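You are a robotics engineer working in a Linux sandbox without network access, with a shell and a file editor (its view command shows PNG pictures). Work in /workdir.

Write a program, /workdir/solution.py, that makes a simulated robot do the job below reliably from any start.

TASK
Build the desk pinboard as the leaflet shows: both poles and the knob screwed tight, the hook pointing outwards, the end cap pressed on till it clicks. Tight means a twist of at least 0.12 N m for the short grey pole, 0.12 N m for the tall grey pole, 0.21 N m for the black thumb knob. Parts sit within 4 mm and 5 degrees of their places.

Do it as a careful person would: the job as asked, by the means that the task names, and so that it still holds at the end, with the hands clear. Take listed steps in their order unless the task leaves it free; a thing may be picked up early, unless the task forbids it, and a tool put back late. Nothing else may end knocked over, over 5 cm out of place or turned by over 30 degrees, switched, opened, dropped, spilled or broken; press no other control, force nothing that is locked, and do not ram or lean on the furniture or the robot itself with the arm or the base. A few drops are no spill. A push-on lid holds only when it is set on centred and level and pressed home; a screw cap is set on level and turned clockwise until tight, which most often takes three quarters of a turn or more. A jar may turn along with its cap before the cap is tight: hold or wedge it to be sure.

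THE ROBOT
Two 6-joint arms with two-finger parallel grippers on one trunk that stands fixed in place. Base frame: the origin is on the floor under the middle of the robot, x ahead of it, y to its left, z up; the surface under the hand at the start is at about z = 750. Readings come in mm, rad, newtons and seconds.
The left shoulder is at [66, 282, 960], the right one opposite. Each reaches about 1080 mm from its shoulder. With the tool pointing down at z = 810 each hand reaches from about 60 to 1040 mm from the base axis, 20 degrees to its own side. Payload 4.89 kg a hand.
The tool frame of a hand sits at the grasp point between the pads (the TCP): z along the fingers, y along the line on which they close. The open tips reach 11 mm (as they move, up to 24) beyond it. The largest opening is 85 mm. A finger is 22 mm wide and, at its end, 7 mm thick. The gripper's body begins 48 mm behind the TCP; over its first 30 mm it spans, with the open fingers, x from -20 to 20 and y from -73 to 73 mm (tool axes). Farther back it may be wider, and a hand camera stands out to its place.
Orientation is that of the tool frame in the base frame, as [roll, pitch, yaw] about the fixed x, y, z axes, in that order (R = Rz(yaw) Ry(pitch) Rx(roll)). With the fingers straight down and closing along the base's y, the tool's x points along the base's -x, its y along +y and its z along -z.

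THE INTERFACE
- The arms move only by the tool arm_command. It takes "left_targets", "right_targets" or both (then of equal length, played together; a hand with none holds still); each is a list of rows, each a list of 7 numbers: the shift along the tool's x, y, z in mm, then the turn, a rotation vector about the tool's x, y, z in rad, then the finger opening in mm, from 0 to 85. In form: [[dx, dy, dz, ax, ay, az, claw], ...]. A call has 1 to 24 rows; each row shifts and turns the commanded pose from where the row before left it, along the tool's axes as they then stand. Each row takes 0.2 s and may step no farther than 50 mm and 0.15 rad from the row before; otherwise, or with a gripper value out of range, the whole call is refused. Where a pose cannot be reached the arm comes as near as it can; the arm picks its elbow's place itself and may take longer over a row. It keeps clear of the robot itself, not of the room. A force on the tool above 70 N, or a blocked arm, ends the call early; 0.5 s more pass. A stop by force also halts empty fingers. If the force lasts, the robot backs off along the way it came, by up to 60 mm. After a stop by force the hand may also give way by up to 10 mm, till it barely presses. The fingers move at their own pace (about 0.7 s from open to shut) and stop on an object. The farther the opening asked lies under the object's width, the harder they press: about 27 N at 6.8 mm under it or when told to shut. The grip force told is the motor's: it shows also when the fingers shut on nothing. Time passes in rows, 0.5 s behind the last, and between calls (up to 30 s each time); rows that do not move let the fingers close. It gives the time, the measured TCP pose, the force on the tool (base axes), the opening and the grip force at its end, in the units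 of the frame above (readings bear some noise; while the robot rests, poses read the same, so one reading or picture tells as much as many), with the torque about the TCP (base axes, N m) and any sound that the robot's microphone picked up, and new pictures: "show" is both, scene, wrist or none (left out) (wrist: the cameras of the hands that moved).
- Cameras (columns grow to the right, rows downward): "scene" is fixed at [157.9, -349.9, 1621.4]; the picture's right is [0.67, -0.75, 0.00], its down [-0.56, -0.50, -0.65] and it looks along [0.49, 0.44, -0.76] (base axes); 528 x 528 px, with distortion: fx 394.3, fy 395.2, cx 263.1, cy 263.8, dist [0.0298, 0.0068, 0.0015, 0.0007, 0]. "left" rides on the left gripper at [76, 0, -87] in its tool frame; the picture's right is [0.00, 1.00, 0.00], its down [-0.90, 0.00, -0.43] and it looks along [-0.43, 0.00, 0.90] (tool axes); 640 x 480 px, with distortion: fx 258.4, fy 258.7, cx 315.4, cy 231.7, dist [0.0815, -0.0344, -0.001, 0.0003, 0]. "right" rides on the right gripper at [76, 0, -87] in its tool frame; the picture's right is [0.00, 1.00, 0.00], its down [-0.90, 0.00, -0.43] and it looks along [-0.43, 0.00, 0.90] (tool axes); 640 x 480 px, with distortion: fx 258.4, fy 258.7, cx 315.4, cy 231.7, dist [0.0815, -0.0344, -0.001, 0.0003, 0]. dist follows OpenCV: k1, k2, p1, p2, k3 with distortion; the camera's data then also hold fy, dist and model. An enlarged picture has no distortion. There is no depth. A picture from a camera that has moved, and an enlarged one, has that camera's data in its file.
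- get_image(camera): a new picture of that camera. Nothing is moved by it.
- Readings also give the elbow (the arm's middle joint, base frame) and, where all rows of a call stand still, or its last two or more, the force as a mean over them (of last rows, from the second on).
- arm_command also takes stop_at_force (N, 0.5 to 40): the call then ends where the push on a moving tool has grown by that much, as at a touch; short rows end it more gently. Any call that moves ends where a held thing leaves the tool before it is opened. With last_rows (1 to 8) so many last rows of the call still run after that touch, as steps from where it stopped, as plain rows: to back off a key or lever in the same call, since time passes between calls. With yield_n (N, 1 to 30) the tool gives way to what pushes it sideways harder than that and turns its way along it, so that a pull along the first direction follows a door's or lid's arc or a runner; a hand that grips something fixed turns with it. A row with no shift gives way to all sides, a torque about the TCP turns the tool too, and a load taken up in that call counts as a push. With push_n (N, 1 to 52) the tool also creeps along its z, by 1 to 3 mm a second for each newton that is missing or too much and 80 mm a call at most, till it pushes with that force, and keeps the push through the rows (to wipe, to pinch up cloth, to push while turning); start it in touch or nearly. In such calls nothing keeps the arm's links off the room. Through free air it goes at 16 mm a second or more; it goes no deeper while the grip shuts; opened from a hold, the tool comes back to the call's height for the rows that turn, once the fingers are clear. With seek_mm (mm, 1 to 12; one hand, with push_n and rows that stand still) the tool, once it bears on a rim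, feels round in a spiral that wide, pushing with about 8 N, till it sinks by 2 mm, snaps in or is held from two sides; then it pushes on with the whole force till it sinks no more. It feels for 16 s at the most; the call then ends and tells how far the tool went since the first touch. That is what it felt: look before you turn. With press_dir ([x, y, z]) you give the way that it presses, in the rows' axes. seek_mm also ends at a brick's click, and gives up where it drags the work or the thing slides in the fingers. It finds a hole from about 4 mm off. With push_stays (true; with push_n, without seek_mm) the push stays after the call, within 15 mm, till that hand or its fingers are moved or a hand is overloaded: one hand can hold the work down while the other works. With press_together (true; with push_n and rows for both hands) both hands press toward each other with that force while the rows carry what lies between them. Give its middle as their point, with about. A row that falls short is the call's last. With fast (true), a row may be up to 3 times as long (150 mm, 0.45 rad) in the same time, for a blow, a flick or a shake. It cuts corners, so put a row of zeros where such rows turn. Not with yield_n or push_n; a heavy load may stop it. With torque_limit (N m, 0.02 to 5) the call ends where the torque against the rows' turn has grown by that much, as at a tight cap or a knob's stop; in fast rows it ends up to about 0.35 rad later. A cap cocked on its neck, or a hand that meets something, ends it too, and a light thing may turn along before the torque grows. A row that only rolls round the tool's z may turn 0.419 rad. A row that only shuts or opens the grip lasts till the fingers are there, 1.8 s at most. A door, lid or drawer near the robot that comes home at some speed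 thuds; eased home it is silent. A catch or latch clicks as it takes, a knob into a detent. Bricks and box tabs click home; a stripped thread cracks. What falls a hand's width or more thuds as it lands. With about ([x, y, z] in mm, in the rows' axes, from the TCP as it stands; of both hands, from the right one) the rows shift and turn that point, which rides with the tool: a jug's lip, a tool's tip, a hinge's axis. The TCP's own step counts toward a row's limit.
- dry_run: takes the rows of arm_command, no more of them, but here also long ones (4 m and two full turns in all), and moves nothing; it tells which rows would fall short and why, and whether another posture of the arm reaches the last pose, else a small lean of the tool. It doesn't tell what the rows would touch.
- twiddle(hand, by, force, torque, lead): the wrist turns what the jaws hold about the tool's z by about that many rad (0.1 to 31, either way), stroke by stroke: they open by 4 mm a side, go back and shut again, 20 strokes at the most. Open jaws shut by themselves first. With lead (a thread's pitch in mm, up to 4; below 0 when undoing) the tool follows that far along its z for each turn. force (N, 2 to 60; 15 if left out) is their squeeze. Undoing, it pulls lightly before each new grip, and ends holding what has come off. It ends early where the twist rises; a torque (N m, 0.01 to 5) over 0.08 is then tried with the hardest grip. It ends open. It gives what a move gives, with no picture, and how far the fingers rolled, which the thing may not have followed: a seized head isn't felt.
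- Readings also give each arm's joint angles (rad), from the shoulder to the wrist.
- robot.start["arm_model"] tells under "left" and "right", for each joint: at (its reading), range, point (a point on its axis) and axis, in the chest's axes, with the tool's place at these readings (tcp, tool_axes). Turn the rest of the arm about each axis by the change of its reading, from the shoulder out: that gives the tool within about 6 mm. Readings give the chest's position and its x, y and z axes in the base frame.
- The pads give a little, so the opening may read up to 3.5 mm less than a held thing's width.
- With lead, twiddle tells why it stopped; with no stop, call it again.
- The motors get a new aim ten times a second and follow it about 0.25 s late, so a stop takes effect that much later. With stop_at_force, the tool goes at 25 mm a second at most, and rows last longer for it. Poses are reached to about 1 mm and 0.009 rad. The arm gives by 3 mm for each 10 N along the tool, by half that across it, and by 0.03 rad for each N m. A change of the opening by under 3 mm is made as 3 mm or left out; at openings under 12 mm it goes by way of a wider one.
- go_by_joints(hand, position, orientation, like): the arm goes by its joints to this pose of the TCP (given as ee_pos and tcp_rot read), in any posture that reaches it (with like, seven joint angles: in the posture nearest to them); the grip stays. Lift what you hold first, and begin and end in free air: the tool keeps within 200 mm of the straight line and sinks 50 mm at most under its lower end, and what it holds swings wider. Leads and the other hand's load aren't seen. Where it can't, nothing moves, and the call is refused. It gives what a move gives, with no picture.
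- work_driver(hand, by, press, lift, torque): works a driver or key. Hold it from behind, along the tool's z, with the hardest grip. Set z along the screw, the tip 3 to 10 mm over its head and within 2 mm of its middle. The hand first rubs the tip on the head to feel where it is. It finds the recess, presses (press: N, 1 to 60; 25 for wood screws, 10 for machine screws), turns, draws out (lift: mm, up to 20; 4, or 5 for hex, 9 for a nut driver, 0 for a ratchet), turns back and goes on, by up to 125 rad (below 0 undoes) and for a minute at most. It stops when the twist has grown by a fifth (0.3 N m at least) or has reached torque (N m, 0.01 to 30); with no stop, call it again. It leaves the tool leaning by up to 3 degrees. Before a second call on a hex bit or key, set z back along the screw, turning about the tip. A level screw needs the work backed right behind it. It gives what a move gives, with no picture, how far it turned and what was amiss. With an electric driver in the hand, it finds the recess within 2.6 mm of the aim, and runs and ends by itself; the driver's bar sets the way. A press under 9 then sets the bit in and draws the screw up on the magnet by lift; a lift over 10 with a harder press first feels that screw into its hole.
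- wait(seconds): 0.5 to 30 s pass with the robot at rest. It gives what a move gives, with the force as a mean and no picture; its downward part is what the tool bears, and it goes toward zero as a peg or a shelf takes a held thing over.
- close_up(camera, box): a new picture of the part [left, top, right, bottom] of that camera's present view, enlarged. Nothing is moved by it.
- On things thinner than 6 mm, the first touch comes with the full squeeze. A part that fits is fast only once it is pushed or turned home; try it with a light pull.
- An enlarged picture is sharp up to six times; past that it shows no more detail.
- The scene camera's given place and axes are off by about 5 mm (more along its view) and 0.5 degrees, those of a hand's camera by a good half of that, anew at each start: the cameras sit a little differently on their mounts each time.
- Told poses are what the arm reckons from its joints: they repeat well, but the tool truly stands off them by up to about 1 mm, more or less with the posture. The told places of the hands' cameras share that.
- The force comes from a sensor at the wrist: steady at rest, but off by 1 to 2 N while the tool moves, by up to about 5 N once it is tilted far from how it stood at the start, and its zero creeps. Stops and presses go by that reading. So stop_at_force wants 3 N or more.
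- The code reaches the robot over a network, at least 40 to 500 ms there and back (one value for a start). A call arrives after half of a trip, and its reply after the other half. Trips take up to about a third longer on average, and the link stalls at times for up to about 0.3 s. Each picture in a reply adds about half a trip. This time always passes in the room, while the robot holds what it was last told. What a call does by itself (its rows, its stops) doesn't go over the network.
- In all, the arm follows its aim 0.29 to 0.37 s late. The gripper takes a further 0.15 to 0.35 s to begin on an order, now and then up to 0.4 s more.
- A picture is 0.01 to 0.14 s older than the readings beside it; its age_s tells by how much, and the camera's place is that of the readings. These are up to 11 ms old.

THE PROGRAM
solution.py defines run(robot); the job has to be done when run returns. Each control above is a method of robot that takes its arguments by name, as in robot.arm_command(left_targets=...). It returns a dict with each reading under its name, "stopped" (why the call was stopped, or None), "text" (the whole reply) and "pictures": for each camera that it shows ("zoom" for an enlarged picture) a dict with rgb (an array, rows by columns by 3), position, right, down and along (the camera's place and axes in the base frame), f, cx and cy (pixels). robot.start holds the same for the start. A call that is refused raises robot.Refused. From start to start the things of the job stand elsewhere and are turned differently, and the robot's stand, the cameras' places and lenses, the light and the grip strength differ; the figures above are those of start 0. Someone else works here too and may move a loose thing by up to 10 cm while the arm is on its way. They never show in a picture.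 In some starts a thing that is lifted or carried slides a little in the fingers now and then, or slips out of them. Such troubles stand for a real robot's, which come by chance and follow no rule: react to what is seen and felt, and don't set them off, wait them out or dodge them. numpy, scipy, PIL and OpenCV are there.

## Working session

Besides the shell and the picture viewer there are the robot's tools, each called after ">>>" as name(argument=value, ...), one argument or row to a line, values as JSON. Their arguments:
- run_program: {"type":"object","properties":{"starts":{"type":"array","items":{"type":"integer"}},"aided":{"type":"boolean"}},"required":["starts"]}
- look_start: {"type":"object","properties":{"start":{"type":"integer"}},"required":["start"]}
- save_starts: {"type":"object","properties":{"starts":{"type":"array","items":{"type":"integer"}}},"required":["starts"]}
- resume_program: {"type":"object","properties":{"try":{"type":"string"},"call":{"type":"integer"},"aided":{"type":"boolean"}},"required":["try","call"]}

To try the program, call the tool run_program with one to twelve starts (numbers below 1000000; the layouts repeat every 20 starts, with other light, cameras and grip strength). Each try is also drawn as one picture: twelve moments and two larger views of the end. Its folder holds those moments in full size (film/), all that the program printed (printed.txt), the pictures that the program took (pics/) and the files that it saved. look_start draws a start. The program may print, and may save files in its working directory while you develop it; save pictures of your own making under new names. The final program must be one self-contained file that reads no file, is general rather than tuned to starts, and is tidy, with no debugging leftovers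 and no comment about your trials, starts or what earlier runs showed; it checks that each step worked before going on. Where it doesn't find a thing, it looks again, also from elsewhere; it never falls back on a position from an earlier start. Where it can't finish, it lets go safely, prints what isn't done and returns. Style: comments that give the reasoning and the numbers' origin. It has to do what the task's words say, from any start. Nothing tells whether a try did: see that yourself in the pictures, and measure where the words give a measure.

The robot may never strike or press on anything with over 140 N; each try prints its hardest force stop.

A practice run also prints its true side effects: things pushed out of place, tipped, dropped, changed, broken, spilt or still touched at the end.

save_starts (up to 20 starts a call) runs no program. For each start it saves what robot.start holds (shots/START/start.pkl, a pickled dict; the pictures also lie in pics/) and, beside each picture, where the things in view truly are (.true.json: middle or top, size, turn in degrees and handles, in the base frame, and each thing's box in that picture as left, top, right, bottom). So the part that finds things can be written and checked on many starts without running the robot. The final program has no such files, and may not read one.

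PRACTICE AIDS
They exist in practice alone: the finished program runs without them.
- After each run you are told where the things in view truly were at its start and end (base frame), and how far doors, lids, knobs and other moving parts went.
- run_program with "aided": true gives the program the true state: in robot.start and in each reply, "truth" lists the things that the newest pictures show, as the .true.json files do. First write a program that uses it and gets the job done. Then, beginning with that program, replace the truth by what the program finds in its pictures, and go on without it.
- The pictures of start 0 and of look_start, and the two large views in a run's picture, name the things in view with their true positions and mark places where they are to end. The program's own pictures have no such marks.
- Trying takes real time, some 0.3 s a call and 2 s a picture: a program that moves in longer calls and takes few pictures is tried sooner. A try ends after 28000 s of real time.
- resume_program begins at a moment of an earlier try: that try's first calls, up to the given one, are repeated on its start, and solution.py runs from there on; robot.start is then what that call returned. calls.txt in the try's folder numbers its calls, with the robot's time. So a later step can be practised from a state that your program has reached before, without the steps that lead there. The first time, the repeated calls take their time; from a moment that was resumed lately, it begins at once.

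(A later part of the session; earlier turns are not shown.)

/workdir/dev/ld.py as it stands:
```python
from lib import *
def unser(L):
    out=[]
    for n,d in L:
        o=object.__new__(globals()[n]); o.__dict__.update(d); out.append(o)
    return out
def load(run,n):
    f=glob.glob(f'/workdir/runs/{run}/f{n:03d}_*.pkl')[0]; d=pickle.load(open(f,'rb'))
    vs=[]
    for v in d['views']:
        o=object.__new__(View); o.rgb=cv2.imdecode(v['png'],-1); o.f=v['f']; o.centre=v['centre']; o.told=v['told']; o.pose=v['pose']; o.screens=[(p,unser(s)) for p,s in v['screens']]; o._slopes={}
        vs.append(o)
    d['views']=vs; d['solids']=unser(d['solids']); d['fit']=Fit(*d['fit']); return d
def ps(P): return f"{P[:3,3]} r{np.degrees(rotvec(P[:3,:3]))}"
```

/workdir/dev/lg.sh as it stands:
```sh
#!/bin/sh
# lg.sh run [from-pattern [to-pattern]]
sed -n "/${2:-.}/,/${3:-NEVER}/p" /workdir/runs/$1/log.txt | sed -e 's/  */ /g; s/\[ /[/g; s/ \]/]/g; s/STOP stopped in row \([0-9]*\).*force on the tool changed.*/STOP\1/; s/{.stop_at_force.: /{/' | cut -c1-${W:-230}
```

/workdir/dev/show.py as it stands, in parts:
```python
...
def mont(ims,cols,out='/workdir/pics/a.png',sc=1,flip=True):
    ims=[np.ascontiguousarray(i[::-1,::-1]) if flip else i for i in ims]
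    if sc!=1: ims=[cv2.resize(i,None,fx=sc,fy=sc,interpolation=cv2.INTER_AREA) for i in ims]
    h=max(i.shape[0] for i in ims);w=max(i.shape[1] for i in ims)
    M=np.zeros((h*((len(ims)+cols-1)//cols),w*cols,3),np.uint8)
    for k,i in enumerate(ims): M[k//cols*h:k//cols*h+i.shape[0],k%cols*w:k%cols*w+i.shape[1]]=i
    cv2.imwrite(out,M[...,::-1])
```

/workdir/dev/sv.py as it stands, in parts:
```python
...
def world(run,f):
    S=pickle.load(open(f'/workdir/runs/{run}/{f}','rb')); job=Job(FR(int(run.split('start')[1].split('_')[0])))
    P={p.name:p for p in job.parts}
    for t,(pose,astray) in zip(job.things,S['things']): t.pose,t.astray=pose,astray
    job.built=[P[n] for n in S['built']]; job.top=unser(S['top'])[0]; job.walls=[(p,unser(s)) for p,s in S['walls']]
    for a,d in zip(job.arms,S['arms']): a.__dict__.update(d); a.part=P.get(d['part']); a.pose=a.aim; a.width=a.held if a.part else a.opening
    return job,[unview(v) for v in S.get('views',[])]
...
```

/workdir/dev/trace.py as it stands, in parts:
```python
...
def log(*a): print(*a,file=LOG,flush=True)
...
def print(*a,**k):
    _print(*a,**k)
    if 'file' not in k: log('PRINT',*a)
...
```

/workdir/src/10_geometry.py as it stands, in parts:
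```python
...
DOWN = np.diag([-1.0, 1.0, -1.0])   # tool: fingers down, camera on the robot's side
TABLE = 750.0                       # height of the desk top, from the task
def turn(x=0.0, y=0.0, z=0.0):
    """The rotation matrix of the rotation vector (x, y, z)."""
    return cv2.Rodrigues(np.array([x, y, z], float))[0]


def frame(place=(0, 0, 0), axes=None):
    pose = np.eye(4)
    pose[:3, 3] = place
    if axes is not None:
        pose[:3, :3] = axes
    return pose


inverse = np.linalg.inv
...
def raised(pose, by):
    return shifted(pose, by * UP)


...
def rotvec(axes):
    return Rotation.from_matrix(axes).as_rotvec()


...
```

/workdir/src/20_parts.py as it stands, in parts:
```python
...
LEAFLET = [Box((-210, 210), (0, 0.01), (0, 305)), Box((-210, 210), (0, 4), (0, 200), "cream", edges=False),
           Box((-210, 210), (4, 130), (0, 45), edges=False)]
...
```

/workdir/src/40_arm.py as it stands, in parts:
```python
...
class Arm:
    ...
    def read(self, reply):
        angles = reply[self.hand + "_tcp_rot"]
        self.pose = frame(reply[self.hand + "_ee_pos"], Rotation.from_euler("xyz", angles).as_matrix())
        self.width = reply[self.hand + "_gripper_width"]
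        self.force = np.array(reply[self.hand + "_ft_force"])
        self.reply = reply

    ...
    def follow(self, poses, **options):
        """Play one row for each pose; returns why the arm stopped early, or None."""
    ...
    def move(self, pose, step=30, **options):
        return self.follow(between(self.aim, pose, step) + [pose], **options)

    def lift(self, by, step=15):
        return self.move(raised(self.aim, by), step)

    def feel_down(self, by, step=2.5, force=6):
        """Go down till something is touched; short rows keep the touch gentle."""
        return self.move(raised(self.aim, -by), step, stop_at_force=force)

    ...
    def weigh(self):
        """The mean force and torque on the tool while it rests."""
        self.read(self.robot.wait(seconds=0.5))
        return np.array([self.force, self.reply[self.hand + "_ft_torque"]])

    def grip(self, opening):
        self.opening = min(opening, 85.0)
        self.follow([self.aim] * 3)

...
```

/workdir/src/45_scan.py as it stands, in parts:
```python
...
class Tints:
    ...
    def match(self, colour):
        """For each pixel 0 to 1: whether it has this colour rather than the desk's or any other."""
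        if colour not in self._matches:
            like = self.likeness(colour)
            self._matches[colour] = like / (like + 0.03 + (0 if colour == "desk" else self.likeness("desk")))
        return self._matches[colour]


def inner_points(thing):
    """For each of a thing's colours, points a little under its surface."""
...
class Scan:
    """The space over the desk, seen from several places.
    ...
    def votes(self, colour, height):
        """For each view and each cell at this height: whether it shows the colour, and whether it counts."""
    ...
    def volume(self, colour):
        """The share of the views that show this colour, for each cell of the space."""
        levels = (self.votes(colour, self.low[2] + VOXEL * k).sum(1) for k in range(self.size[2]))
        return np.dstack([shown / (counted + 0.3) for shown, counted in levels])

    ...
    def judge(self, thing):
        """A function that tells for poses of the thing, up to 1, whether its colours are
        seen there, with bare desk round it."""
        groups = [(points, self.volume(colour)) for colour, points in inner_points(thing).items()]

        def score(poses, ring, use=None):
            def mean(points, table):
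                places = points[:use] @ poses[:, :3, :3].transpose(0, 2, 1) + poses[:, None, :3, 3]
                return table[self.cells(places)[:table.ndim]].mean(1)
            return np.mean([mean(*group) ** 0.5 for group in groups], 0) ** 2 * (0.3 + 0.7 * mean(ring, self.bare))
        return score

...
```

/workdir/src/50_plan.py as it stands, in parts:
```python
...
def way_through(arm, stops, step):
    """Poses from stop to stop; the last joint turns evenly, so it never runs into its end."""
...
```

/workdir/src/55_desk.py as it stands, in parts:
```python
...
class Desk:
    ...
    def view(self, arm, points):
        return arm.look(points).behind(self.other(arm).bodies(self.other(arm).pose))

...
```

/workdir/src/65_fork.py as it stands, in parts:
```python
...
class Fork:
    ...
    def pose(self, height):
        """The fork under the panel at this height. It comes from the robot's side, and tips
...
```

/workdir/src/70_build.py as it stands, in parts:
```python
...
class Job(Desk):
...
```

```bash
cd /workdir && python - <<'EOF'
import re
p='src/45_scan.py'; s=open(p).read()
s=s.replace('''        groups = [(points, self.volume(colour)) for colour, points in inner_points(thing).items()]
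''','''        groups = [(points, self.volume(colour)) for colour, points in inner_points(thing).items()]
        ground = self.bare
        if thing.solids is LEAFLET:   # brown card may lie at its foot
            ground = np.maximum(ground, self.votes("wood", TABLE)[0].max(0))
''').replace("(0.3 + 0.7 * mean(ring, self.bare))","(0.3 + 0.7 * mean(ring, ground))")
open(p,'w').write(s)
EOF
cd dev; ls ../runs/028_start1/surv* ../runs/028_start11/surv* ../runs/028_start13/surv*; (python sv.py 028_start1 10 leaflet > /tmp/a.txt & python sv.py 028_start11 10 leaflet > /tmp/b.txt; wait); cat /tmp/a.txt /tmp/b.txt
```

```text
../runs/028_start1/survey001.pkl
../runs/028_start1/survey010.pkl
../runs/028_start1/survey164.pkl
../runs/028_start1/survey276.pkl
../runs/028_start1/survey427.pkl
../runs/028_start11/survey001.pkl
../runs/028_start11/survey010.pkl
../runs/028_start11/survey178.pkl
../runs/028_start11/survey201.pkl
../runs/028_start11/survey226.pkl
../runs/028_start11/survey251.pkl
../runs/028_start11/survey274.pkl
../runs/028_start13/survey001.pkl
../runs/028_start13/survey010.pkl
../runs/028_start13/survey161.pkl
../runs/028_start13/survey184.pkl
../runs/028_start13/survey209.pkl
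../runs/028_start13/survey234.pkl
../runs/028_start13/survey257.pkl
   leaflet [687.  37. 750.] -90 col 0.69 ->  [691.25  40.21 750.  ] r[-13.94  13.95 -89.26] 0.92 n1778 col 0.66
   leaflet [688.  36. 750.] -90 col 0.67 ->  [691.25  40.21 750.  ] r[-13.94  13.95 -89.26] 0.92 n1778 col 0.66
   leaflet [688.  87. 750.] -88 col 0.61 ->  [691.51  93.66 750.  ] r[-13.93  13.95 -89.29] 0.55 n1708 col 0.58
   leaflet [691. 107. 750.] -89 col 0.61 ->  [691.54 120.77 750.  ] r[-13.94  13.95 -89.26] 0.51 n1714 col 0.55
   leaflet [395. 237. 750.] -88 col 0.43 ->  [387.69 239.98 750.  ] r[-14.    13.84 -88.58] 0.23 n1458 col 0.38
   leaflet [395. 210. 750.] -88 col 0.42 ->  [386.06 211.97 750.  ] r[-14.12  13.62 -87.14] 0.18 n1595 col 0.35
   leaflet [396. 264. 750.] -89 col 0.41 ->  [390.6 261.2 750. ] r[-14.1   13.66 -87.42] 0.14 n1369 col 0.35
   leaflet [398. 166. 750.] -89 col 0.40 ->  [413.3  167.56 750.  ] r[-14.2   13.47 -86.21] 0.09 n1724 col 0.32
   leaflet [425. 229. 750.] -101 col 0.37 ->  [430.93 242.69 750.  ] r[ -12.8    15.78 -101.01] 0.15 n1448 col 0.36
missing ['panel rest', 'leaflet'] 61s
   leaflet [ 768. -136.  750.] -90 col 0.72 ->  [ 769.41 -136.79  750.  ] r[-14.08  13.69 -87.59] 0.85 n1968 col 0.71
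   leaflet [ 772. -136.  750.] -88 col 0.69 ->  [ 769.41 -136.78  750.  ] r[-14.08  13.68 -87.58] 0.85 n1968 col 0.71
   leaflet [765. -97. 750.] -91 col 0.66 ->  [ 769.   -108.68  750.  ] r[-14.08  13.69 -87.64] 0.50 n1988 col 0.63
   leaflet [767. -80. 750.] -87 col 0.65 ->  [768.3  -83.45 750.  ] r[-14.08  13.7  -87.66] 0.48 n1976 col 0.61
   leaflet [769. -58. 750.] -87 col 0.63 ->  [767.61 -57.18 750.  ] r[-14.08  13.69 -87.63] 0.45 n1948 col 0.62
   leaflet [ 820. -139.  750.] -81 col 0.59 ->  [ 803.33 -146.13  750.  ] r[-14.88  12.17 -77.88] 0.36 n1843 col 0.49
   leaflet [504.  54. 750.] -90 col 0.45 ->  [511.46  61.11 750.  ] r[-14.22  13.43 -85.97] 0.12 n1561 col 0.36
   leaflet [ 797. -615.  750.] -90 col 0.45 ->  [ 794.36 -633.14  750.  ] r[-13.94  13.93 -89.17] 0.51 n1232 col 0.37
   leaflet [504.  74. 750.] -90 col 0.44 ->  [503.71  76.02 750.  ] r[-13.85  14.09 -90.18] 0.15 n1471 col 0.41
   leaflet [ 793. -584.  750.] -89 col 0.44 ->  [ 794.37 -569.87  750.  ] r[-13.93  13.96 -89.37] 0.46 n1342 col 0.39
   leaflet [504.  29. 750.] -90 col 0.43 ->  [515.    34.13 750.  ] r[-14.12  13.62 -87.18] 0.13 n1668 col 0.31
   leaflet [1010. -579.  750.] 91 col 0.29 ->  [1006.54 -572.08  750.  ] r[-13.86 -14.08  90.08] 0.06 n136 col 0.30
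   leaflet [1014. -614.  750.] 90 col 0.22 ->  [1017.73 -612.01  750.  ] r[-13.92 -13.97  89.4 ] 0.01 n230 col 0.22
   leaflet [721.  75. 750.] 90 col 0.10 ->  [724.68  65.78 750.  ] r[-13.7  -14.35  91.84] 0.16 n1510 col 0.12
   leaflet [721.  54. 750.] 90 col 0.09 ->  [727.63  43.82 750.  ] r[-13.71 -14.33  91.74] 0.16 n1568 col 0.10
missing ['panel rest'] 65s
```

```bash
cd /workdir/dev && python - <<'EOF'
from sv import *
job,V=world('028_start1','survey010.pkl'); sc=Scan(V,job.top); print(job.top.low,job.top.high)
ims=[]
for t in sc.tints[5:]:
    ims+= [t.view.rgb, np.uint8(255*np.dstack([t.match('cream'),t.match('desk'),t.match('wood')]))]
mont(ims,4,sc=.6)
EOF
```

```text
[ 348. -806.  750.] [820. 678. 750.]
```

View /workdir/pics/a.png

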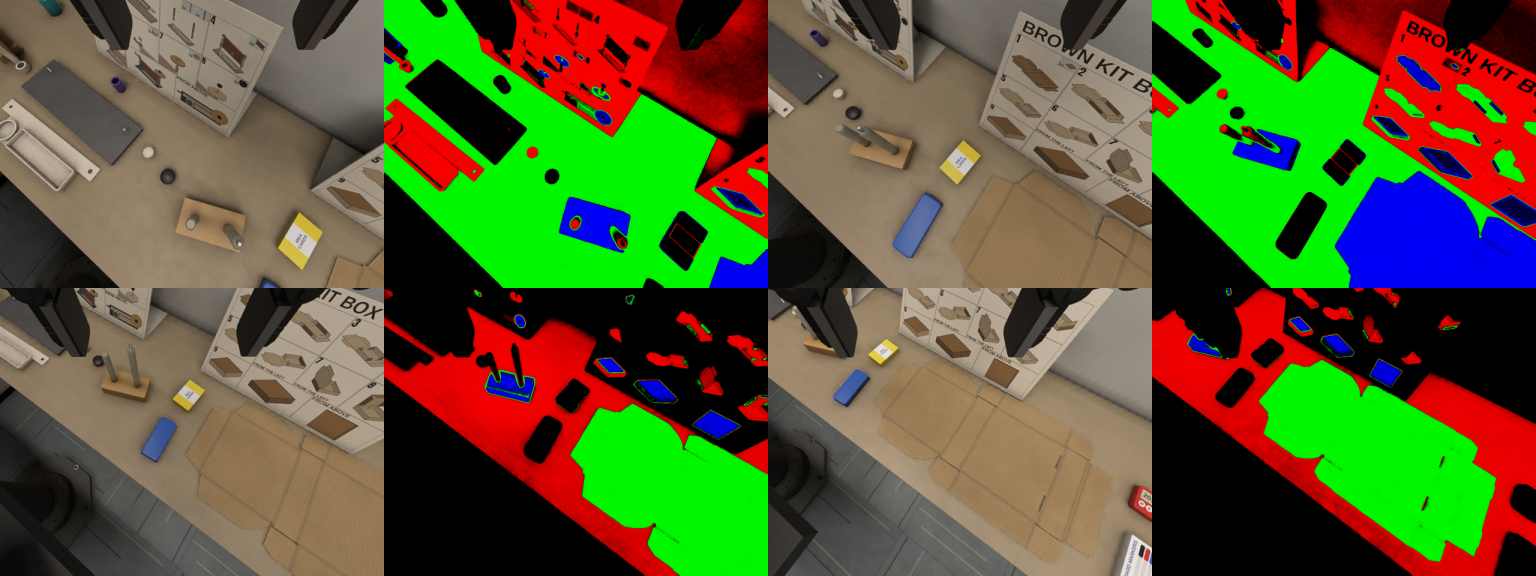

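```bash
cd /workdir && ls; W=200 sh dev/lg.sh 028_start1 '===== ledge' '===== short' 2>/dev/null | grep -v 'fit v' | head -70
```

```text
build.sh
dev
pics
runs
shots
solution.py
src
start0
tab.py
===== ledge t205
 choose ledge: left w48 grip [0. -39. 27.] lean 0 roll 1.27 at [458. 173. 750.] (0.7s)
 [shut] t219 p[420.4 172. 776.9] F[-0.6 0.4 -0.5] T[-0.03 -0.11 -0.01] w48.0 
 lookouts right [-258. -149. 170.] [59. -220. 132.] (0.7s)
 SIGHT ledge [-0.6 -1.1 72.4] r[-0.2 -0.2 0.6]
 SIGHT ledge [0.2 -0.3 71.9] r[-0.8 -0.3 0.1]
 SIGHT ledge [0.5 -0. 71.8] r[-0.3 0.1 0.1]
 w [-0.24 0.44 71.88] F[-0.4 -0.7 -1.] T[0.1 -0.05 0.]
 w [-0.08 1.09 16.86] F[-1.3 0.6 2.4] T[-0.09 -0.1 -0.05]
 SIGHT ledge [-0.7 1.3 71.7] r[-0.6 -0.2 0.1]
 SIGHT ledge [0.4 1.1 71.4] r[0.4 0.4 0.1]
 SIGHT ledge [-0.4 1.7 71.5] r[0. -0.2 0.1]
 w [-0.53 2.04 72.01] F[-0.7 0. -1.1] T[0.03 -0.08 -0.01]
 w [-0.38 3.18 17.6] F[-1.6 0.4 6.1] T[-0.01 -0.18 0.03]
 SIGHT ledge [-0.7 2.5 70.6] r[0.1 -0.2 0.]
 w [-0.07 3.32 69.46] F[0.4 0.3 -1.2] T[-0.04 0.08 0.01]
 [left n23 {6} miss3.7] t363 p[537.8 163.8 807.2] F[-0.6 0.1 1.3] T[-0.04 -0.08 0.02] w48.0 rel [0.2 4.4 17.2] r[0.2 -0.2 0.2] 
 [left n1 {} miss3.9] t364 p[537.7 163.8 807.1] F[-1.5 0.6 3.2] T[-0.12 -0.2 0.02] w48.0 rel [0.2 4.3 17.2] r[0.3 -0.2 0.1] 
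 w [0.23 4.34 17.21] F[-1.1 0.5 3.4] T[-0.08 -0.15 0.04]
 [left n13 {} miss4.0] t370 p[538.1 163.8 861.9] F[0. 0.5 -1.5] T[-0.06 0.01 0.03] w48.0 rel [0.3 4.6 71.9] r[0.1 -0.2 0.1] 
 SIGHT ledge [-0.1 4.5 71.7] r[0.2 -0.2 0.]
 [left n2 {} miss3.5] t384 p[536.5 164.6 861.3] F[0.4 -0.1 -1.6] T[0.03 0.07 0.02] w48.0 rel [-0.8 2.8 71.1] r[0.2 -0.2 0.] 
 w [-0.82 2.83 71.13] F[0.3 0. -1.6] T[0.01 0.08 0.02]
 [left n23 {6} miss4.9] t391 p[537.9 164.1 807.1] F[-0.1 -0.1 0.7] T[0. -0.02 0.02] w48.0 rel [-0.4 4.2 16.9] r[0.2 -0.2 0.] 
 [left n1 {} miss5.0] t393 p[537.9 164. 807.1] F[-1.7 1.2 5.7] T[-0.17 -0.14 -0.01] w48.0 rel [-0.3 4.2 16.9] r[0.2 -0.2 0.] 
 w [-0.27 4.25 16.93] F[-1.8 0.8 5.7] T[-0.09 -0.19 0.01]
 [left n13 {} miss4.7] t398 p[537.7 164.4 861.5] F[-0.4 0.7 -1.1] T[-0.1 -0.02 0.01] w48.0 rel [-0.7 3.9 71.1] r[-0.1 -0.1 -0.1] 
 SIGHT ledge [-0.2 4. 71.6] r[-0.2 -0.1 0.]
 [left n2 {} miss5.3] t412 p[539.1 162.7 861.] F[-0.2 0.7 -1.1] T[-0.1 0.02 0.] w48.0 rel [1.4 5.4 71.1] r[-0.2 -0.1 0.] 
 w [1.32 5.4 71.06] F[-0.3 0.6 -1.4] T[-0.07 0.01 0.]
 [left n23 {6} miss6.4] t419 p[540.2 162.4 807.3] F[-0.8 0.5 3.] T[-0.17 -0.11 0.01] w48.0 rel [1.7 6.6 17.4] r[-0.1 -0.2 0.1] 
 [left n1 {} miss6.6] t421 p[540.1 162.4 807.2] F[-2.4 0.9 8.6] T[-0.1 -0.23 0.03] w48.0 rel [1.7 6.6 17.5] r[0.2 -0.2 0.] 
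 w [1.74 6.69 17.53] F[-2.1 0.7 8.5] T[-0.11 -0.2 -0.01]
 [left n13 {} miss6.1] t426 p[539.7 162.6 860.5] F[0. 0.5 -1.4] T[-0.05 0.05 0.] w48.0 rel [1.5 6. 70.6] r[-0.2 -0.1 0.1] 
 SIGHT ledge [1.4 6. 70.6] r[-0.1 -0.1 -0.]
 [left n2 {} miss6.1] t440 p[540.4 164.8 859.3] F[0.3 -0.4 -0.9] T[0.03 0.05 0.] w48.0 rel [-0.8 6.6 69.4] r[-0.1 -0.1 -0.] 
 w [-0.73 6.64 69.52] F[0.2 -0.4 -0.9] T[0.05 0.07 -0.01]
 [left n23 {6} miss7.5] t448 p[541.9 164.9 807.2] F[0.2 -1.1 2.] T[-0.03 0.02 -0.01] w48.0 rel [-0.9 8.2 17.4] r[0. -0.2 -0.1] 
 [left n1 {} miss7.7] t449 p[541.9 164.9 807.2] F[-0.9 0.2 5.3] T[-0.06 -0.06 -0.02] w48.0 rel [-0.9 8.3 17.5] r[0.2 -0.2 -0.] 
 w [-0.93 8.26 17.51] F[-0.7 0.1 5.4] T[-0.07 -0.05 -0.02]
 [left n13 {} miss7.7] t454 p[542.1 165. 861.] F[-0.7 0.5 -2.1] T[-0.08 -0.07 -0.02] w48.0 rel [-1. 8.3 71.1] r[-0.1 -0.1 -0.1] 
 SIGHT ledge [-0.8 8.1 71.3] r[-0.1 -0.1 -0.]
 [left n2 {} miss7.2] t469 p[539.8 163.8 860.7] F[-0.3 0.1 -1.6] T[-0.01 0. -0.02] w48.0 rel [0.5 5.8 71.] r[-0.1 -0.1 -0.] 
 w [0.5 5.94 70.97] F[-0.1 0.1 -1.6] T[-0.01 0.03 -0.02]
 [left n23 {6} miss8.6] t476 p[541.1 163.7 807.4] F[-1.1 -0.1 3.1] T[-0.03 -0.11 0.] w48.0 rel [0.6 7.2 17.8] r[0.1 -0.2 -0.] 
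 SIGHT ledge [0.2 7.1 69.6] r[0. -0.2 -0.]
 w [0.44 1.83 67.16] F[0.2 -0.1 -0.8] T[0.03 0.05 0.01]
 [left n23 {6} miss0.9] t502 p[535.7 163.8 807.] F[-0.9 0. 0.5] T[0. -0.1 0.05] w48.0 rel [0.5 2.3 17.3] r[0.4 -0.2 -0.1] STOP23
PRINT Setback: the ledge does not find its way over the rim
 w [0.37 2.06 71.95] F[0.4 0.3 -1.7] T[-0.02 0.08 -0.02]
SURVEY v164 19s missing: ['ledge', 'panel', 'hook', 'shelf', 'cup'] 
===== ledge t561
 lookouts right [-258. -149. 170.] [59. -220. 132.] (0.7s)
 SIGHT ledge [0.6 -1.7 72.2] r[-0.1 -0.1 0.2]
 w [0.17 -0.69 72.26] F[-0.3 0.1 -1.3] T[0.02 -0.02 0.01]
 w [0.11 0.56 16.54] F[-1.4 0.3 1.9] T[-0.39 -0.08 0.05]
 SIGHT ledge [-0.8 1. 71.] r[-0. -0.2 0.2]
 w [-0.29 1.68 70.56] F[0.2 -0.3 -1.1] T[0.07 0.05 0.]
 w [-0.74 2.47 17.65] F[-3.7 0.9 7.] T[0.01 -0.37 0.]
 SIGHT ledge [-0.9 2.7 70.4] r[0. -0.3 0.1]
 w [-0.14 3.12 68.9] F[-0.2 0.3 -1.3] T[-0.02 0. 0.]
 w [-0.11 3.85 17.08] F[-1. 0.5 5.7] T[-0.02 -0.13 -0.01]
 SIGHT ledge [0.1 3.7 71.2] r[-0.1 -0.3 0.1]
 [left n2 {} miss3.7] t671 p[536.9 165.2 860.4] F[-0.1 0.2 -0.9] T[0. 0.04 0.01] w48.0 rel [-1.1 3.1 70.5] r[-0.1 -0.3 0.1] 
 w [-1.13 3.18 70.47] F[0. 0.9 -1.4] T[-0.1 0.04 0.]
 [left n23 {6} miss4.8] t678 p[538.1 165.2 807.] F[0.1 0.3 3.8] T[-0.08 -0.12 0.05] w48.0 rel [-1.2 4.5 17.3] r[0.3 -0.3 0.2] 
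 [left n1 {} miss5.0] t679 p[538.1 165.2 806.9] F[-2.7 1.1 7.8] T[0.02 -0.17 0.06] w48.0 rel [-1.2 4.5 17.3] r[0.4 -0.3 0.2] 
 w [-1.21 4.52 17.3] F[-2.3 1.2 7.3] T[-0.03 -0.12 0.06]
 [left n13 {} miss5.2] t684 p[538.2 165.1 860.3] F[0.1 0.2 -0.9] T[0.01 0.05 -0.01] w48.0 rel [-1. 4.4 70.4] r[-0.1 -0.3 0.1] 
 SIGHT ledge [-1.1 4.4 70.6] r[0.2 -0.3 0.2]
```

```bash
cd /workdir && for s in 1 11 13; do echo "#### $s"; W=150 sh dev/lg.sh 028_start$s '=====' | grep -E '=====|^ w |choose|SIGHT' | awk '/=====/{n=0} /^ w /{n++; if(n>3) next} {print}' | cut -c1-120 | head -75; done; head -5 runs/028_start1/calls.txt
```

```text
#### 1
===== ledge t205
 choose ledge: left w48 grip [0. -39. 27.] lean 0 roll 1.27 at [458. 173. 750.] (0.7s)
 SIGHT ledge [-0.6 -1.1 72.4] r[-0.2 -0.2 0.6]
 SIGHT ledge [0.2 -0.3 71.9] r[-0.8 -0.3 0.1]
 SIGHT ledge [0.5 -0. 71.8] r[-0.3 0.1 0.1]
 w [-0.24 0.44 71.88] F[-0.4 -0.7 -1.] T[0.1 -0.05 0.]
 w [-0.08 1.09 16.86] F[-1.3 0.6 2.4] T[-0.09 -0.1 -0.05]
 SIGHT ledge [-0.7 1.3 71.7] r[-0.6 -0.2 0.1]
 SIGHT ledge [0.4 1.1 71.4] r[0.4 0.4 0.1]
 SIGHT ledge [-0.4 1.7 71.5] r[0. -0.2 0.1]
 w [-0.53 2.04 72.01] F[-0.7 0. -1.1] T[0.03 -0.08 -0.01]
 SIGHT ledge [-0.7 2.5 70.6] r[0.1 -0.2 0.]
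 SIGHT ledge [-0.1 4.5 71.7] r[0.2 -0.2 0.]
 SIGHT ledge [-0.2 4. 71.6] r[-0.2 -0.1 0.]
 SIGHT ledge [1.4 6. 70.6] r[-0.1 -0.1 -0.]
 SIGHT ledge [-0.8 8.1 71.3] r[-0.1 -0.1 -0.]
 SIGHT ledge [0.2 7.1 69.6] r[0. -0.2 -0.]
===== ledge t561
 SIGHT ledge [0.6 -1.7 72.2] r[-0.1 -0.1 0.2]
 w [0.17 -0.69 72.26] F[-0.3 0.1 -1.3] T[0.02 -0.02 0.01]
 w [0.11 0.56 16.54] F[-1.4 0.3 1.9] T[-0.39 -0.08 0.05]
 SIGHT ledge [-0.8 1. 71.] r[-0. -0.2 0.2]
 w [-0.29 1.68 70.56] F[0.2 -0.3 -1.1] T[0.07 0.05 0.]
 SIGHT ledge [-0.9 2.7 70.4] r[0. -0.3 0.1]
 SIGHT ledge [0.1 3.7 71.2] r[-0.1 -0.3 0.1]
 SIGHT ledge [-1.1 4.4 70.6] r[0.2 -0.3 0.2]
 SIGHT ledge [1.4 6.2 71.2] r[0.3 -0.2 0.2]
 SIGHT ledge [-1.7 7.5 72.3] r[0.7 -0.2 0.1]
 SIGHT ledge [-0.2 5.5 72.5] r[0.4 0.1 0.1]
 SIGHT ledge [-0.1 6.8 71.] r[-0.1 -0.1 0.1]
===== ledge t862
 SIGHT ledge [0.1 0.3 72.9] r[0.1 0.1 -0.]
 w [0.22 0.37 73.03] F[0.2 -0.3 -0.8] T[0.07 0.04 0.01]
 w [-0.29 0.56 16.83] F[0.3 0.4 -0.3] T[-0.05 0.06 0.02]
 w [-0.02 0.47 15.43] F[-0.5 0.1 -1.2] T[-0.02 0.01 0.08]
===== short pole t963
 choose short pole: left w16 grip [0. 0. 139.] lean 0 roll -0.06 at [516. -202. 756.] (0.5s)
 SIGHT short pole [-0.7 2. 37.8] r[-0.6 0.4 89.9]
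 SIGHT short pole [-0.7 -0.2 38.1] r[0.2 0.1 90.]
 w [-0.77 -0.39 37.9] F[-0.4 0.4 -0.4] T[-0.03 -0.06 0.01]
 w [-0.16 -0.29 11.2] F[-0.8 0. 0.] T[0.02 -0.1 0.03]
 w [-0.46 -0.48 10.] F[-0.5 0.7 -0.1] T[-0.07 -0.07 0.02]
===== tall pole t1217
 choose tall pole: right w16 grip [0. 0. 182.] lean 0 roll -0.03 at [537. -261. 756.] (0.4s)
 SIGHT tall pole [-1.6 -0.6 37.9] r[0.2 -0.2 120.]
 w [-0.48 -0.01 37.09] F[0.9 -0.2 -1.5] T[0.02 0.12 0.02]
 w [0. 0.41 10.79] F[0.8 -0.2 -0.9] T[0.05 0.11 0.03]
 w [0.11 0.11 9.29] F[0.6 0.1 -1.] T[0.02 0.09 0.04]
===== panel t1476
 choose panel: left w12 grip [-32. 0. 114.] lean 10 roll -1.18 at [557. 500. 756.] (1.4s)
 SIGHT panel [-2.6 0.7 213.1] r[-0.2 -0. -0.2]
===== spacer t1660
 choose spacer: left w24 grip [2. 0. 45.] lean 10 roll -0.90 at [642. 120. 750.] (2.0s)
 SIGHT spacer [-2.5 0.5 92.6] r[-0.1 0.1 75.2]
 w [-0.77 0.61 93.5] F[-1.1 0.7 -0.1] T[-0.08 -0.14 0.05]
 w [-0.95 -0.29 66.4] F[-0.9 0.5 0.4] T[-0.07 -0.12 0.05]
 w [-0.96 0.01 64.1] F[-0.7 0.4 1.2] T[-0.04 -0.13 0.04]
===== hook t1764
 choose hook: left w27 grip [-2. 0. 28.] lean 10 roll -0.52 at [461. 638. 750.] (0.8s)
 SIGHT hook [-2.2 1.1 50.4] r[0.5 -0.1 -0.5]
 w [-0.54 -0.38 51.26] F[0.2 0.9 0.7] T[-0.07 0. 0.04]
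 w [-0.35 0.12 22.96] F[-0.5 0.8 0.] T[-0.08 -0.08 0.05]
 w [-0.46 0.22 21.56] F[-0.5 0.3 0.3] T[-0.02 -0.1 0.06]
===== hook t1958
===== end cap t1983
 choose end cap: left w24 grip [0. 0. 27.] lean 0 roll 0.47 at [560. -44. 750.] (4.7s)
 SIGHT end cap [-1.1 1.3 34.2] r[1.4 -1. 89.7]
 SIGHT end cap [-0.6 -0.5 34.2] r[-0.2 0.7 90.2]
 w [0.15 -0.03 34.32] F[-0.1 0.6 -0.1] T[-0.05 -0.03 0.04]
 w [0.05 -0.13 7.72] F[-0.5 -0.2 0.1] T[0.07 -0.09 0.03]
 w [0.24 0.28 6.72] F[-0.2 -0.1 0.2] T[0.06 -0.04 0.05]
===== shelf t2111
 choose shelf: left w30 grip [2. 0. 35.] lean 10 roll 0.00 at [407. 454. 750.] (1.2s)
 SIGHT shelf [-1.9 -1.2 47.5] r[-0.5 0.9 75.1]
 SIGHT shelf [-0.4 -0.1 47.4] r[0.2 -0.2 75.2]
#### 11
===== ledge t210
 choose ledge: left w48 grip [0. -39. 27.] lean 0 roll 1.12 at [565. 31. 750.] (1.1s)
 SIGHT ledge [-0.2 0.2 72.2] r[-0.1 0.1 -0.2]
 w [-0.05 0.18 72.32] F[0.2 -0.9 -1.1] T[0.12 0.03 -0.02]
 w [-0.39 -0.55 15.72] F[0.3 0.1 -0.4] T[-0.01 0.03 0.]
 w [-0.4 -0.45 14.42] F[-0.1 0. -0.5] T[0. -0.02 -0.02]
===== short pole t293
 choose short pole: right w16 grip [0. 0. 139.] lean 0 roll 0.66 at [689. -262. 756.] (0.3s)
 SIGHT short pole [-0.6 1.8 38.] r[-0.1 0.4 -75.1]
 w [0.46 0.05 37.74] F[-0.7 -0.1 -0.8] T[0. -0.09 -0.01]
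 w [-0.2 -0.16 11.65] F[-0.7 -0.9 -0.4] T[0.06 -0.11 -0.01]
 w [-0.09 -0.25 10.25] F[-0.6 -0.2 0.1] T[0. -0.08 0.]
===== tall pole t515
 choose tall pole: right w16 grip [0. 0. 182.] lean 0 roll 0.03 at [700. -326. 756.] (0.3s)
 SIGHT tall pole [0.1 0.1 37.9] r[0.1 -0.2 -60.]
 w [0.14 0.07 37.61] F[0. -1. -1.] T[0.13 -0.01 0.]
 w [0.11 0.02 10.91] F[-0.6 -0.9 -1.] T[0.09 -0.08 0.01]
 w [0.12 -0.08 9.61] F[-0.3 -0.1 -0.9] T[-0.01 -0.06 0.01]
===== panel t736
 choose panel: left w12 grip [-32. 0. 114.] lean 10 roll 1.23 at [664. 298. 756.] (1.8s)
 SIGHT panel [-0.4 -1.4 212.9] r[-0.5 -0.3 0.9]
 SIGHT panel [0.3 -0.2 212.9] r[-0.5 -0.2 0.3]
 SIGHT panel [0.4 0.3 213.2] r[-0.2 -0.3 0.3]
 SIGHT panel [1.3 -0.1 212.8] r[-0.1 -0.3 0.3]
===== spacer t882
 choose spacer: right w24 grip [0. 0. 44.] lean 0 roll -0.05 at [489. -275. 750.] (3.5s)
 SIGHT spacer [-0.5 1.9 92.] r[-0.9 -0.8 -104.8]
 w [-0.31 -0.23 92.38] F[-0.2 0.3 -0.4] T[-0.07 -0.04 0.]
 w [-0.19 -0.42 65.58] F[-0.1 -0.5 0.] T[0.06 -0.02 0.]
 w [-0.3 -0.33 64.28] F[-0.3 -0.3 -0.3] T[0.02 -0.06 0.]
===== hook t968
 choose hook: left w73.2 grip [-23. 0. 18.] lean 0 roll -0.14 at [867. 224. 750.] (1.5s)
 SIGHT hook [0.9 1.1 49.4] r[-0.3 -0.2 -0.4]
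 w [-0.29 -0.14 49.81] F[-0.1 -0.8 0.1] T[0.12 0.01 -0.02]
 w [-0.2 -0.03 24.41] F[0.4 0.1 0.3] T[-0.02 0.06 -0.02]
 w [0.03 -0.31 23.31] F[0.1 -0.5 0.3] T[0.05 0.03 0.]
===== hook t1116
===== hook t1207
===== hook t1299
===== hook t1386
===== hook t1478
#### 13
===== ledge t172
 choose ledge: left w48 grip [0. -39. 27.] lean 0 roll 1.13 at [601. 46. 750.] (0.8s)
 SIGHT ledge [0. -0.7 72.3] r[0.1 -0. -0.2]
 w [-0.38 -0.63 72.02] F[0.2 1.4 -0.8] T[-0.19 0.07 0.02]
 w [-0.46 0.47 15.82] F[0.2 0.5 -0.4] T[-0.08 0.06 0.02]
 w [-0.26 0.47 14.52] F[0.2 0.7 -0.1] T[-0.09 0.06 0.03]
===== short pole t252
 choose short pole: left w16 grip [0. 0. 139.] lean 0 roll -0.13 at [618. -189. 756.] (0.5s)
 SIGHT short pole [-0.3 0.3 37.6] r[0.2 -0.1 75.2]
 w [-0.17 0.37 37.26] F[-0.1 0.7 -0.5] T[-0.09 0.03 0.04]
 w [0.23 0.37 10.36] F[-0.7 0.4 -0.6] T[0. -0.05 0.04]
 w [0.23 0.07 9.06] F[-0.6 0.8 -0.8] T[-0.06 -0.06 0.04]
===== tall pole t453
 choose tall pole: right w16 grip [0. 0. 182.] lean 0 roll 0.08 at [649. -245. 756.] (0.3s)
 SIGHT tall pole [0.3 -1. 39.1] r[-0.1 0. 105.2]
 w [-0.15 -0.05 39.84] F[-0.8 -0.1 -1.] T[0.03 -0.12 0.01]
 w [-0.32 -0.14 12.14] F[-0.3 -0.7 -0.4] T[0.11 -0.07 0.02]
 w [-0.45 0.4 10.64] F[-0.6 -0.5 -0.2] T[0.09 -0.1 0.03]
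===== panel t686
 choose panel: left w12 grip [-32. 0. 114.] lean 10 roll -1.43 at [861. 411. 756.] (1.5s)
 SIGHT panel [3.1 1.7 212.8] r[0.4 -0.8 0.1]
 SIGHT panel [-0.5 -0.2 212.4] r[-0.3 0.1 0.1]
===== spacer t841
 choose spacer: right w24 grip [0. 0. 44.] lean 0 roll 0.07 at [666. -359. 750.] (2.5s)
 SIGHT spacer [-1.6 -2.6 93.] r[0.3 -0.2 105.]
 w [0.47 0.11 93.25] F[-0.8 -0.6 0.9] T[0.1 -0.14 0.02]
 w [0.57 0.11 66.45] F[-0.8 -0.7 1.3] T[0.12 -0.13 0.04]
 w [0.47 0.11 64.85] F[-0.7 -0.4 1.4] T[0.08 -0.12 0.02]
===== hook t922
 choose hook: left w73.2 grip [-23. 1. 21.] lean 30 roll 1.84 at [700. 587. 750.] (0.8s)
 SIGHT hook [1.3 -3.3 50.4] r[0.5 -0.2 -0.8]
 w [-0. 0.11 50.5] F[2. 2. 1.7] T[-0.26 0.13 0.19]
 w [-0.4 0.32 23.8] F[1.9 1.9 1.9] T[-0.26 0.13 0.16]
 w [-0.5 0.22 22.7] F[2.2 1.8 2.1] T[-0.23 0.14 0.16]
===== hook t1065
===== hook t1155
===== hook t1247
===== hook t1334
===== hook t1425
1 1.7 s arm_command
2 4.3 s arm_command
3 6.3 s arm_command
4 8.2 s arm_command
5 8.7 s close_up
```

```bash
cd /workdir && cat build.sh && cat > dev/e10.py <<'EOF'

def run(robot):
    job=Job(robot); a=job.arms[0]; a.touching=True
    a.move(frame((540,165,1100),DOWN))
    a.follow(way_through(a,[a.aim,frame((536,164,1000),turn(z=-1.57)@DOWN)],30)+[frame((536,164,1000),turn(z=-1.57)@DOWN)])
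    def show(tag): log(tag,(a.pose-a.aim)[:3,3].round(1),(1000*rotvec(a.pose[:3,:3]@a.aim[:3,:3].T)).round())
    show('start')
    for k in range(4): a.follow([a.aim]); show('still')
    for k in range(3): a.lift(-55,5); show('plain down'); a.lift(55,5); show('plain up')
    for k in range(5): a.feel_down(55); show('feel down'); a.lift(55,5); show('plain up')
    for k in range(3): a.weigh(); a.lift(-55,5); show('w plain down'); a.weigh(); a.lift(55,5); show('w plain up')
    b=job.arms[1]
    for k in range(3): b.lift(20); b.lift(-20); a.follow([a.aim]); show('other moved')
    for k in range(8): a.follow([raised(a.aim,-1.5)]); show('step')
    for k in range(8): a.follow([raised(a.aim,-1.5)],stop_at_force=6); show('feel step')
    a.grip(0); show('shut')
    for k in range(3): a.feel_down(55); show('feel down'); a.lift(55,5); show('plain up')
EOF
./build.sh dev/trace.py dev/e10.py
```

```text
#!/bin/sh
# usage: build.sh [extra files]; concatenates the sources (and extras) into solution.py
cd /workdir; cat src/*.py "$@" > solution.py; python3 -c "import ast;ast.parse(open('solution.py').read())"
```

>>> run_program(
  starts=[1,2],
)

```text
start 1: the program ran to its end; ended at 179 s after 66 calls; force stops 0; side effects: none; picture: runs/029_start1/film.png
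truly, at the start (base frame, mm): pinboard base middle [550.0, 164.0, 765.0], turned -92.0 degrees; pen ledge middle [433.0, 171.0, 760.0], turned -89.0 degrees; pink felt panel middle [557.0, 499.0, 816.0], turned -95.0 degrees; headset hook middle [453.0, 614.0, 761.0], turned 72.0 degrees; purple spacer middle [644.0, 120.0, 772.0], turned 165.0 degrees; small maple shelf middle [406.0, 452.0, 761.0], turned -50.0 degrees; teal pen cup middle [722.0, 462.0, 781.0], turned -172.0 degrees; short grey pole middle [517.0, -201.0, 828.0], turned -70.0 degrees; tall grey pole middle [539.0, -261.0, 857.0], turned -70.0 degrees; cream end cap middle [562.0, -44.0, 760.0], turned 51.0 degrees; black thumb knob middle [547.0, -110.0, 760.0], turned 5.0 degrees; pole block middle [528.0, -231.0, 768.0], turned -70.0 degrees; pinboard leaflet middle [759.0, 40.0, 895.0], turned -90.0 degrees; panel rest middle [557.0, 499.0, 764.0], turned -95.0 degrees; yellow card pack middle [600.0, -385.0, 760.0], turned -6.0 degrees; board wiper middle [460.0, -385.0, 760.0], turned 4.0 degrees
truly, at the end (base frame, mm): pinboard base middle [550.0, 164.0, 765.0], turned -92.0 degrees; pen ledge middle [433.0, 171.0, 760.0], turned -89.0 degrees; pink felt panel middle [557.0, 499.0, 816.0], turned -95.0 degrees; headset hook middle [453.0, 614.0, 761.0], turned 72.0 degrees; purple spacer middle [644.0, 120.0, 772.0], turned 165.0 degrees; small maple shelf middle [406.0, 452.0, 761.0], turned -50.0 degrees; teal pen cup middle [722.0, 462.0, 781.0], turned -172.0 degrees; short grey pole middle [517.0, -201.0, 828.0], turned -70.0 degrees; tall grey pole middle [539.0, -261.0, 857.0], turned -70.0 degrees; cream end cap middle [562.0, -44.0, 760.0], turned 51.0 degrees; black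 thumb knob middle [547.0, -110.0, 760.0], turned 5.0 degrees; pinboard leaflet middle [759.0, 40.0, 895.0], turned -90.0 degrees; pole block middle [528.0, -231.0, 768.0], turned -70.0 degrees; panel rest middle [557.0, 499.0, 764.0], turned -95.0 degrees; yellow card pack middle [600.0, -385.0, 760.0], turned -6.0 degrees; board wiper middle [460.0, -385.0, 760.0], turned 4.0 degrees

start 2: the program ran to its end; ended at 147 s after 66 calls; force stops 0; side effects: none; picture: runs/029_start2/film.png
truly, at the start (base frame, mm): pinboard base middle [570.0, 43.0, 765.0], turned -90.0 degrees; pen ledge middle [408.0, 71.0, 760.0], turned -90.0 degrees; pink felt panel middle [699.0, 357.0, 816.0], turned -93.0 degrees; headset hook middle [611.0, 403.0, 761.0], turned -129.0 degrees; purple spacer middle [721.0, -380.0, 772.0], turned -80.0 degrees; small maple shelf middle [453.0, 311.0, 761.0], turned 16.0 degrees; teal pen cup middle [588.0, 490.0, 781.0], turned -78.0 degrees; short grey pole middle [558.0, -287.0, 828.0], turned -97.0 degrees; tall grey pole middle [550.0, -351.0, 857.0], turned -97.0 degrees; cream end cap middle [574.0, -160.0, 760.0], turned -55.0 degrees; black thumb knob middle [489.0, -167.0, 760.0], turned 169.0 degrees; pinboard leaflet middle [739.0, -115.0, 895.0], turned -90.0 degrees; pole block middle [554.0, -319.0, 768.0], turned -97.0 degrees; panel rest middle [699.0, 357.0, 764.0], turned -93.0 degrees; yellow card pack middle [600.0, -485.0, 760.0], turned -6.0 degrees; board wiper middle [460.0, -485.0, 760.0], turned 4.0 degrees
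truly, at the end (base frame, mm): pinboard base middle [570.0, 43.0, 765.0], turned -90.0 degrees; pen ledge middle [408.0, 71.0, 760.0], turned -90.0 degrees; pink felt panel middle [699.0, 357.0, 816.0], turned -93.0 degrees; headset hook middle [611.0, 403.0, 761.0], turned -129.0 degrees; purple spacer middle [721.0, -380.0, 772.0], turned -80.0 degrees; small maple shelf middle [453.0, 311.0, 761.0], turned 16.0 degrees; teal pen cup middle [588.0, 490.0, 781.0], turned -78.0 degrees; short grey pole middle [558.0, -287.0, 828.0], turned -97.0 degrees; tall grey pole middle [550.0, -351.0, 857.0], turned -97.0 degrees; cream end cap middle [574.0, -160.0, 760.0], turned -55.0 degrees; black thumb knob middle [489.0, -167.0, 760.0], turned 169.0 degrees; pinboard leaflet middle [739.0, -115.0, 895.0], turned -90.0 degrees; pole block middle [554.0, -319.0, 768.0], turned -97.0 degrees; panel rest middle [699.0, 357.0, 764.0], turned -93.0 degrees; yellow card pack middle [600.0, -485.0, 760.0], turned -6.0 degrees; board wiper middle [460.0, -485.0, 760.0], turned 4.0 degrees
```

```bash
cd /workdir && paste <(cut -c1-60 runs/029_start1/log.txt) <(cut -c1-60 runs/029_start2/log.txt) | sed 's/  */ /g'
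```

```text
start [ 0.6 -0.1 0.5] [2. 0. 1.]	start [0.9 0.2 1.2] [-0. 4. 1.]
still [ 0.7 -0.1 0.5] [2. 0. 1.]	still [0.9 0.3 1.3] [-0. 4. 2.]
still [ 0.7 -0.1 0.5] [2. 0. 1.]	still [0.9 0.3 1.3] [-0. 4. 2.]
still [ 0.7 -0.1 0.5] [2. 0. 1.]	still [0.9 0.3 1.3] [-0. 4. 2.]
still [ 0.7 -0.1 0.5] [2. 0. 1.]	still [0.9 0.3 1.3] [-0. 4. 2.]
plain down [ 0.7 -0.1 0.2] [2. 0. 1.]	plain down [0.8 0.3 0.9] [-0. 4. 2.]
plain up [ 0.5 0. -0.2] [2. 0. 1.]	plain up [0.3 0.4 1. ] [-0. 4. 2.]
plain down [ 0.3 0.4 -0.1] [2. 0. 1.]	plain down [0.7 0.4 0.8] [-0. 4. 2.]
plain up [0.3 0.1 0.3] [2. 0. 1.]	plain up [0.8 0.5 0.9] [-0. 4. 2.]
plain down [0.2 0.1 0.1] [2. 0. 1.]	plain down [0.9 0.3 0.9] [-0. 4. 2.]
plain up [ 0.3 0.1 -0.2] [2. 0. 1.]	plain up [0.6 0.3 0.8] [-0. 4. 2.]
feel down [ 0.5 0. -0.4] [2. 0. 1.]	feel down [ 0.6 -0.1 0.6] [-0. 4. 2.]
plain up [0.2 0.3 0.5] [2. 0. 1.]	plain up [0.1 0.3 0.5] [-0. 4. 2.]
feel down [0.3 0.2 0.6] [2. 0. 1.]	feel down [0.3 0.2 1.5] [-0. 4. 2.]
plain up [0.1 0.3 0.3] [2. 0. 1.]	plain up [0. 0.3 0.3] [-0. 4. 2.]
feel down [ 0.3 0.3 -0.3] [2. 0. 1.]	feel down [0.2 0.2 1.1] [-0. 4. 2.]
plain up [0.1 0.3 0.1] [2. 0. 1.]	plain up [0.3 0.6 1.2] [-0. 4. 2.]
feel down [0.1 0.5 0.3] [2. 0. 1.]	feel down [0.2 0.4 0.6] [-0. 4. 2.]
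plain up [0.5 0.5 0.4] [2. 0. 1.]	plain up [0.3 0.6 0.7] [-0. 4. 2.]
feel down [0.2 0.5 0.3] [2. 0. 1.]	feel down [0.4 0.5 1. ] [-0. 4. 2.]
plain up [0.3 0.4 0. ] [2. 0. 1.]	plain up [0. 0.4 1.2] [-0. 4. 2.]
w plain down [0.3 0.6 0. ] [2. 0. 1.]	w plain down [0.5 0.4 0.9] [-0. 4. 2.]
w plain up [0.3 0.7 0.1] [2. 0. 1.]	w plain up [0.2 0.6 1.2] [-0. 4. 2.]
w plain down [0.5 0.4 0.2] [2. 0. 1.]	w plain down [0.3 0.5 1.4] [-0. 4. 2.]
w plain up [0.3 0.5 0.1] [2. 0. 1.]	w plain up [0.1 0.7 0.6] [-0. 4. 2.]
w plain down [0.2 0.6 0.2] [2. 0. 1.]	w plain down [0.2 0.5 1.2] [-0. 4. 2.]
w plain up [0.4 0.7 0.1] [2. 0. 1.]	w plain up [0.3 0.6 0.7] [-0. 4. 2.]
other moved [0.4 0.7 0. ] [2. 0. 1.]	other moved [0.3 0.6 0.7] [-0. 4. 2.]
other moved [0.4 0.7 0. ] [2. 0. 1.]	other moved [0.3 0.5 0.7] [-0. 4. 2.]
other moved [0.4 0.7 0. ] [2. 0. 1.]	other moved [0.3 0.5 0.7] [-0. 4. 2.]
step [0.5 0.6 0.6] [2. 0. 1.]	step [0.4 0.3 1.2] [-0. 4. 2.]
step [ 0.5 0.5 -0.1] [2. 0. 1.]	step [0.2 0.4 0.8] [-0. 4. 2.]
step [0.5 0.6 0.4] [2. 0. 1.]	step [0.3 0.5 1.2] [-0. 4. 2.]
step [ 0.4 0.5 -0.2] [2. 0. 1.]	step [0.2 0.8 0.5] [-0. 4. 2.]
step [0.5 0.6 0.3] [2. 0. 1.]	step [0.3 0.6 1.1] [-0. 4. 2.]
step [ 0.4 0.5 -0.1] [2. 0. 1.]	step [0.3 0.4 0.8] [-0. 4. 2.]
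step [0.5 0.6 0.3] [2. 0. 1.]	step [0.2 0.8 0.8] [-0. 4. 2.]
step [ 0.5 0.6 -0.1] [2. 0. 1.]	step [0.2 0.4 0.5] [-0. 4. 2.]
feel step [0.5 0.8 0.5] [2. 0. 1.]	feel step [0.3 0.7 1.1] [-0. 4. 2.]
feel step [ 0.4 0.7 -0.2] [2. 0. 1.]	feel step [0.2 0.6 0.3] [-0. 4. 2.]
feel step [0.4 0.5 0.4] [2. 0. 1.]	feel step [0.4 0.6 1.1] [-0. 4. 2.]
feel step [0.2 0.8 0. ] [2. 0. 1.]	feel step [0.4 0.7 0.6] [-0. 4. 2.]
feel step [0.5 0.5 0.3] [2. 0. 1.]	feel step [0.3 0.6 1.1] [-0. 4. 2.]
feel step [ 0.6 0.5 -0.3] [2. 0. 1.]	feel step [0.2 0.5 0.5] [-0. 4. 2.]
feel step [0.3 0.6 0.3] [2. 0. 1.]	feel step [0.2 0.5 0.9] [-0. 4. 2.]
feel step [ 0.4 0.5 -0.1] [2. 0. 1.]	feel step [0.2 0.5 0.5] [-0. 4. 2.]
 [shut] t151 p[536.3 164.5 976. ] F[0.1 0.3 0.3] T[-0.04 	 [shut] t121 p[536.2 164.5 976.4] F[0.7 0. 0.3] T[-0.01 
shut [0.3 0.5 0. ] [2. 0. 1.]	shut [0.2 0.5 0.4] [-0. 4. 2.]
feel down [0.5 0.6 0.1] [2. 0. 1.]	feel down [0.4 0.7 0.8] [-0. 4. 2.]
plain up [ 0.4 0.7 -0.2] [2. 0. 1.]	plain up [0. 0.3 0.6] [-0. 4. 2.]
feel down [0.6 0.7 0.5] [2. 0. 1.]	feel down [0.4 0.3 1.1] [-0. 4. 2.]
plain up [0.3 0.9 0.1] [2. 0. 1.]	plain up [0.2 0.1 0.9] [-0. 4. 2.]
feel down [0.7 0.6 0.2] [2. 0. 1.]	feel down [0.5 0.2 0.7] [-0. 4. 2.]
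plain up [0.3 0.8 0.5] [2. 0. 1.]	plain up [0.4 0.3 1.1] [-0. 4. 2.]
```

```bash
cd /workdir && cat > dev/e10.py <<'EOF'

def run(robot):
    job=Job(robot); a=job.arms[0]; a.touching=True
    a.move(frame((540,165,1100),DOWN))
    for d in (0.004,0.04,0.06,0.14,0.16,0.26):
        p=a.pose
        for k in range(4): a.read(robot.arm_command(left_targets=[[d,0,(-1)**j*2.,0,0,0,85] for j in range(24)]))
        log('shift',d,d*96,(inverse(p)@a.pose)[:3,3])
    for d in (0.0004,0.0006,0.0014,-0.0016,-0.004):
        p=a.pose
        for k in range(4): a.read(robot.arm_command(left_targets=[[0,0,(-1)**j*2.,0,0,d,85] for j in range(24)]))
        log('turn',d,d*96000,1000*rotvec((inverse(p)@a.pose)[:3,:3]))
EOF
./build.sh dev/trace.py dev/e10.py
```

```text
(no output)
```

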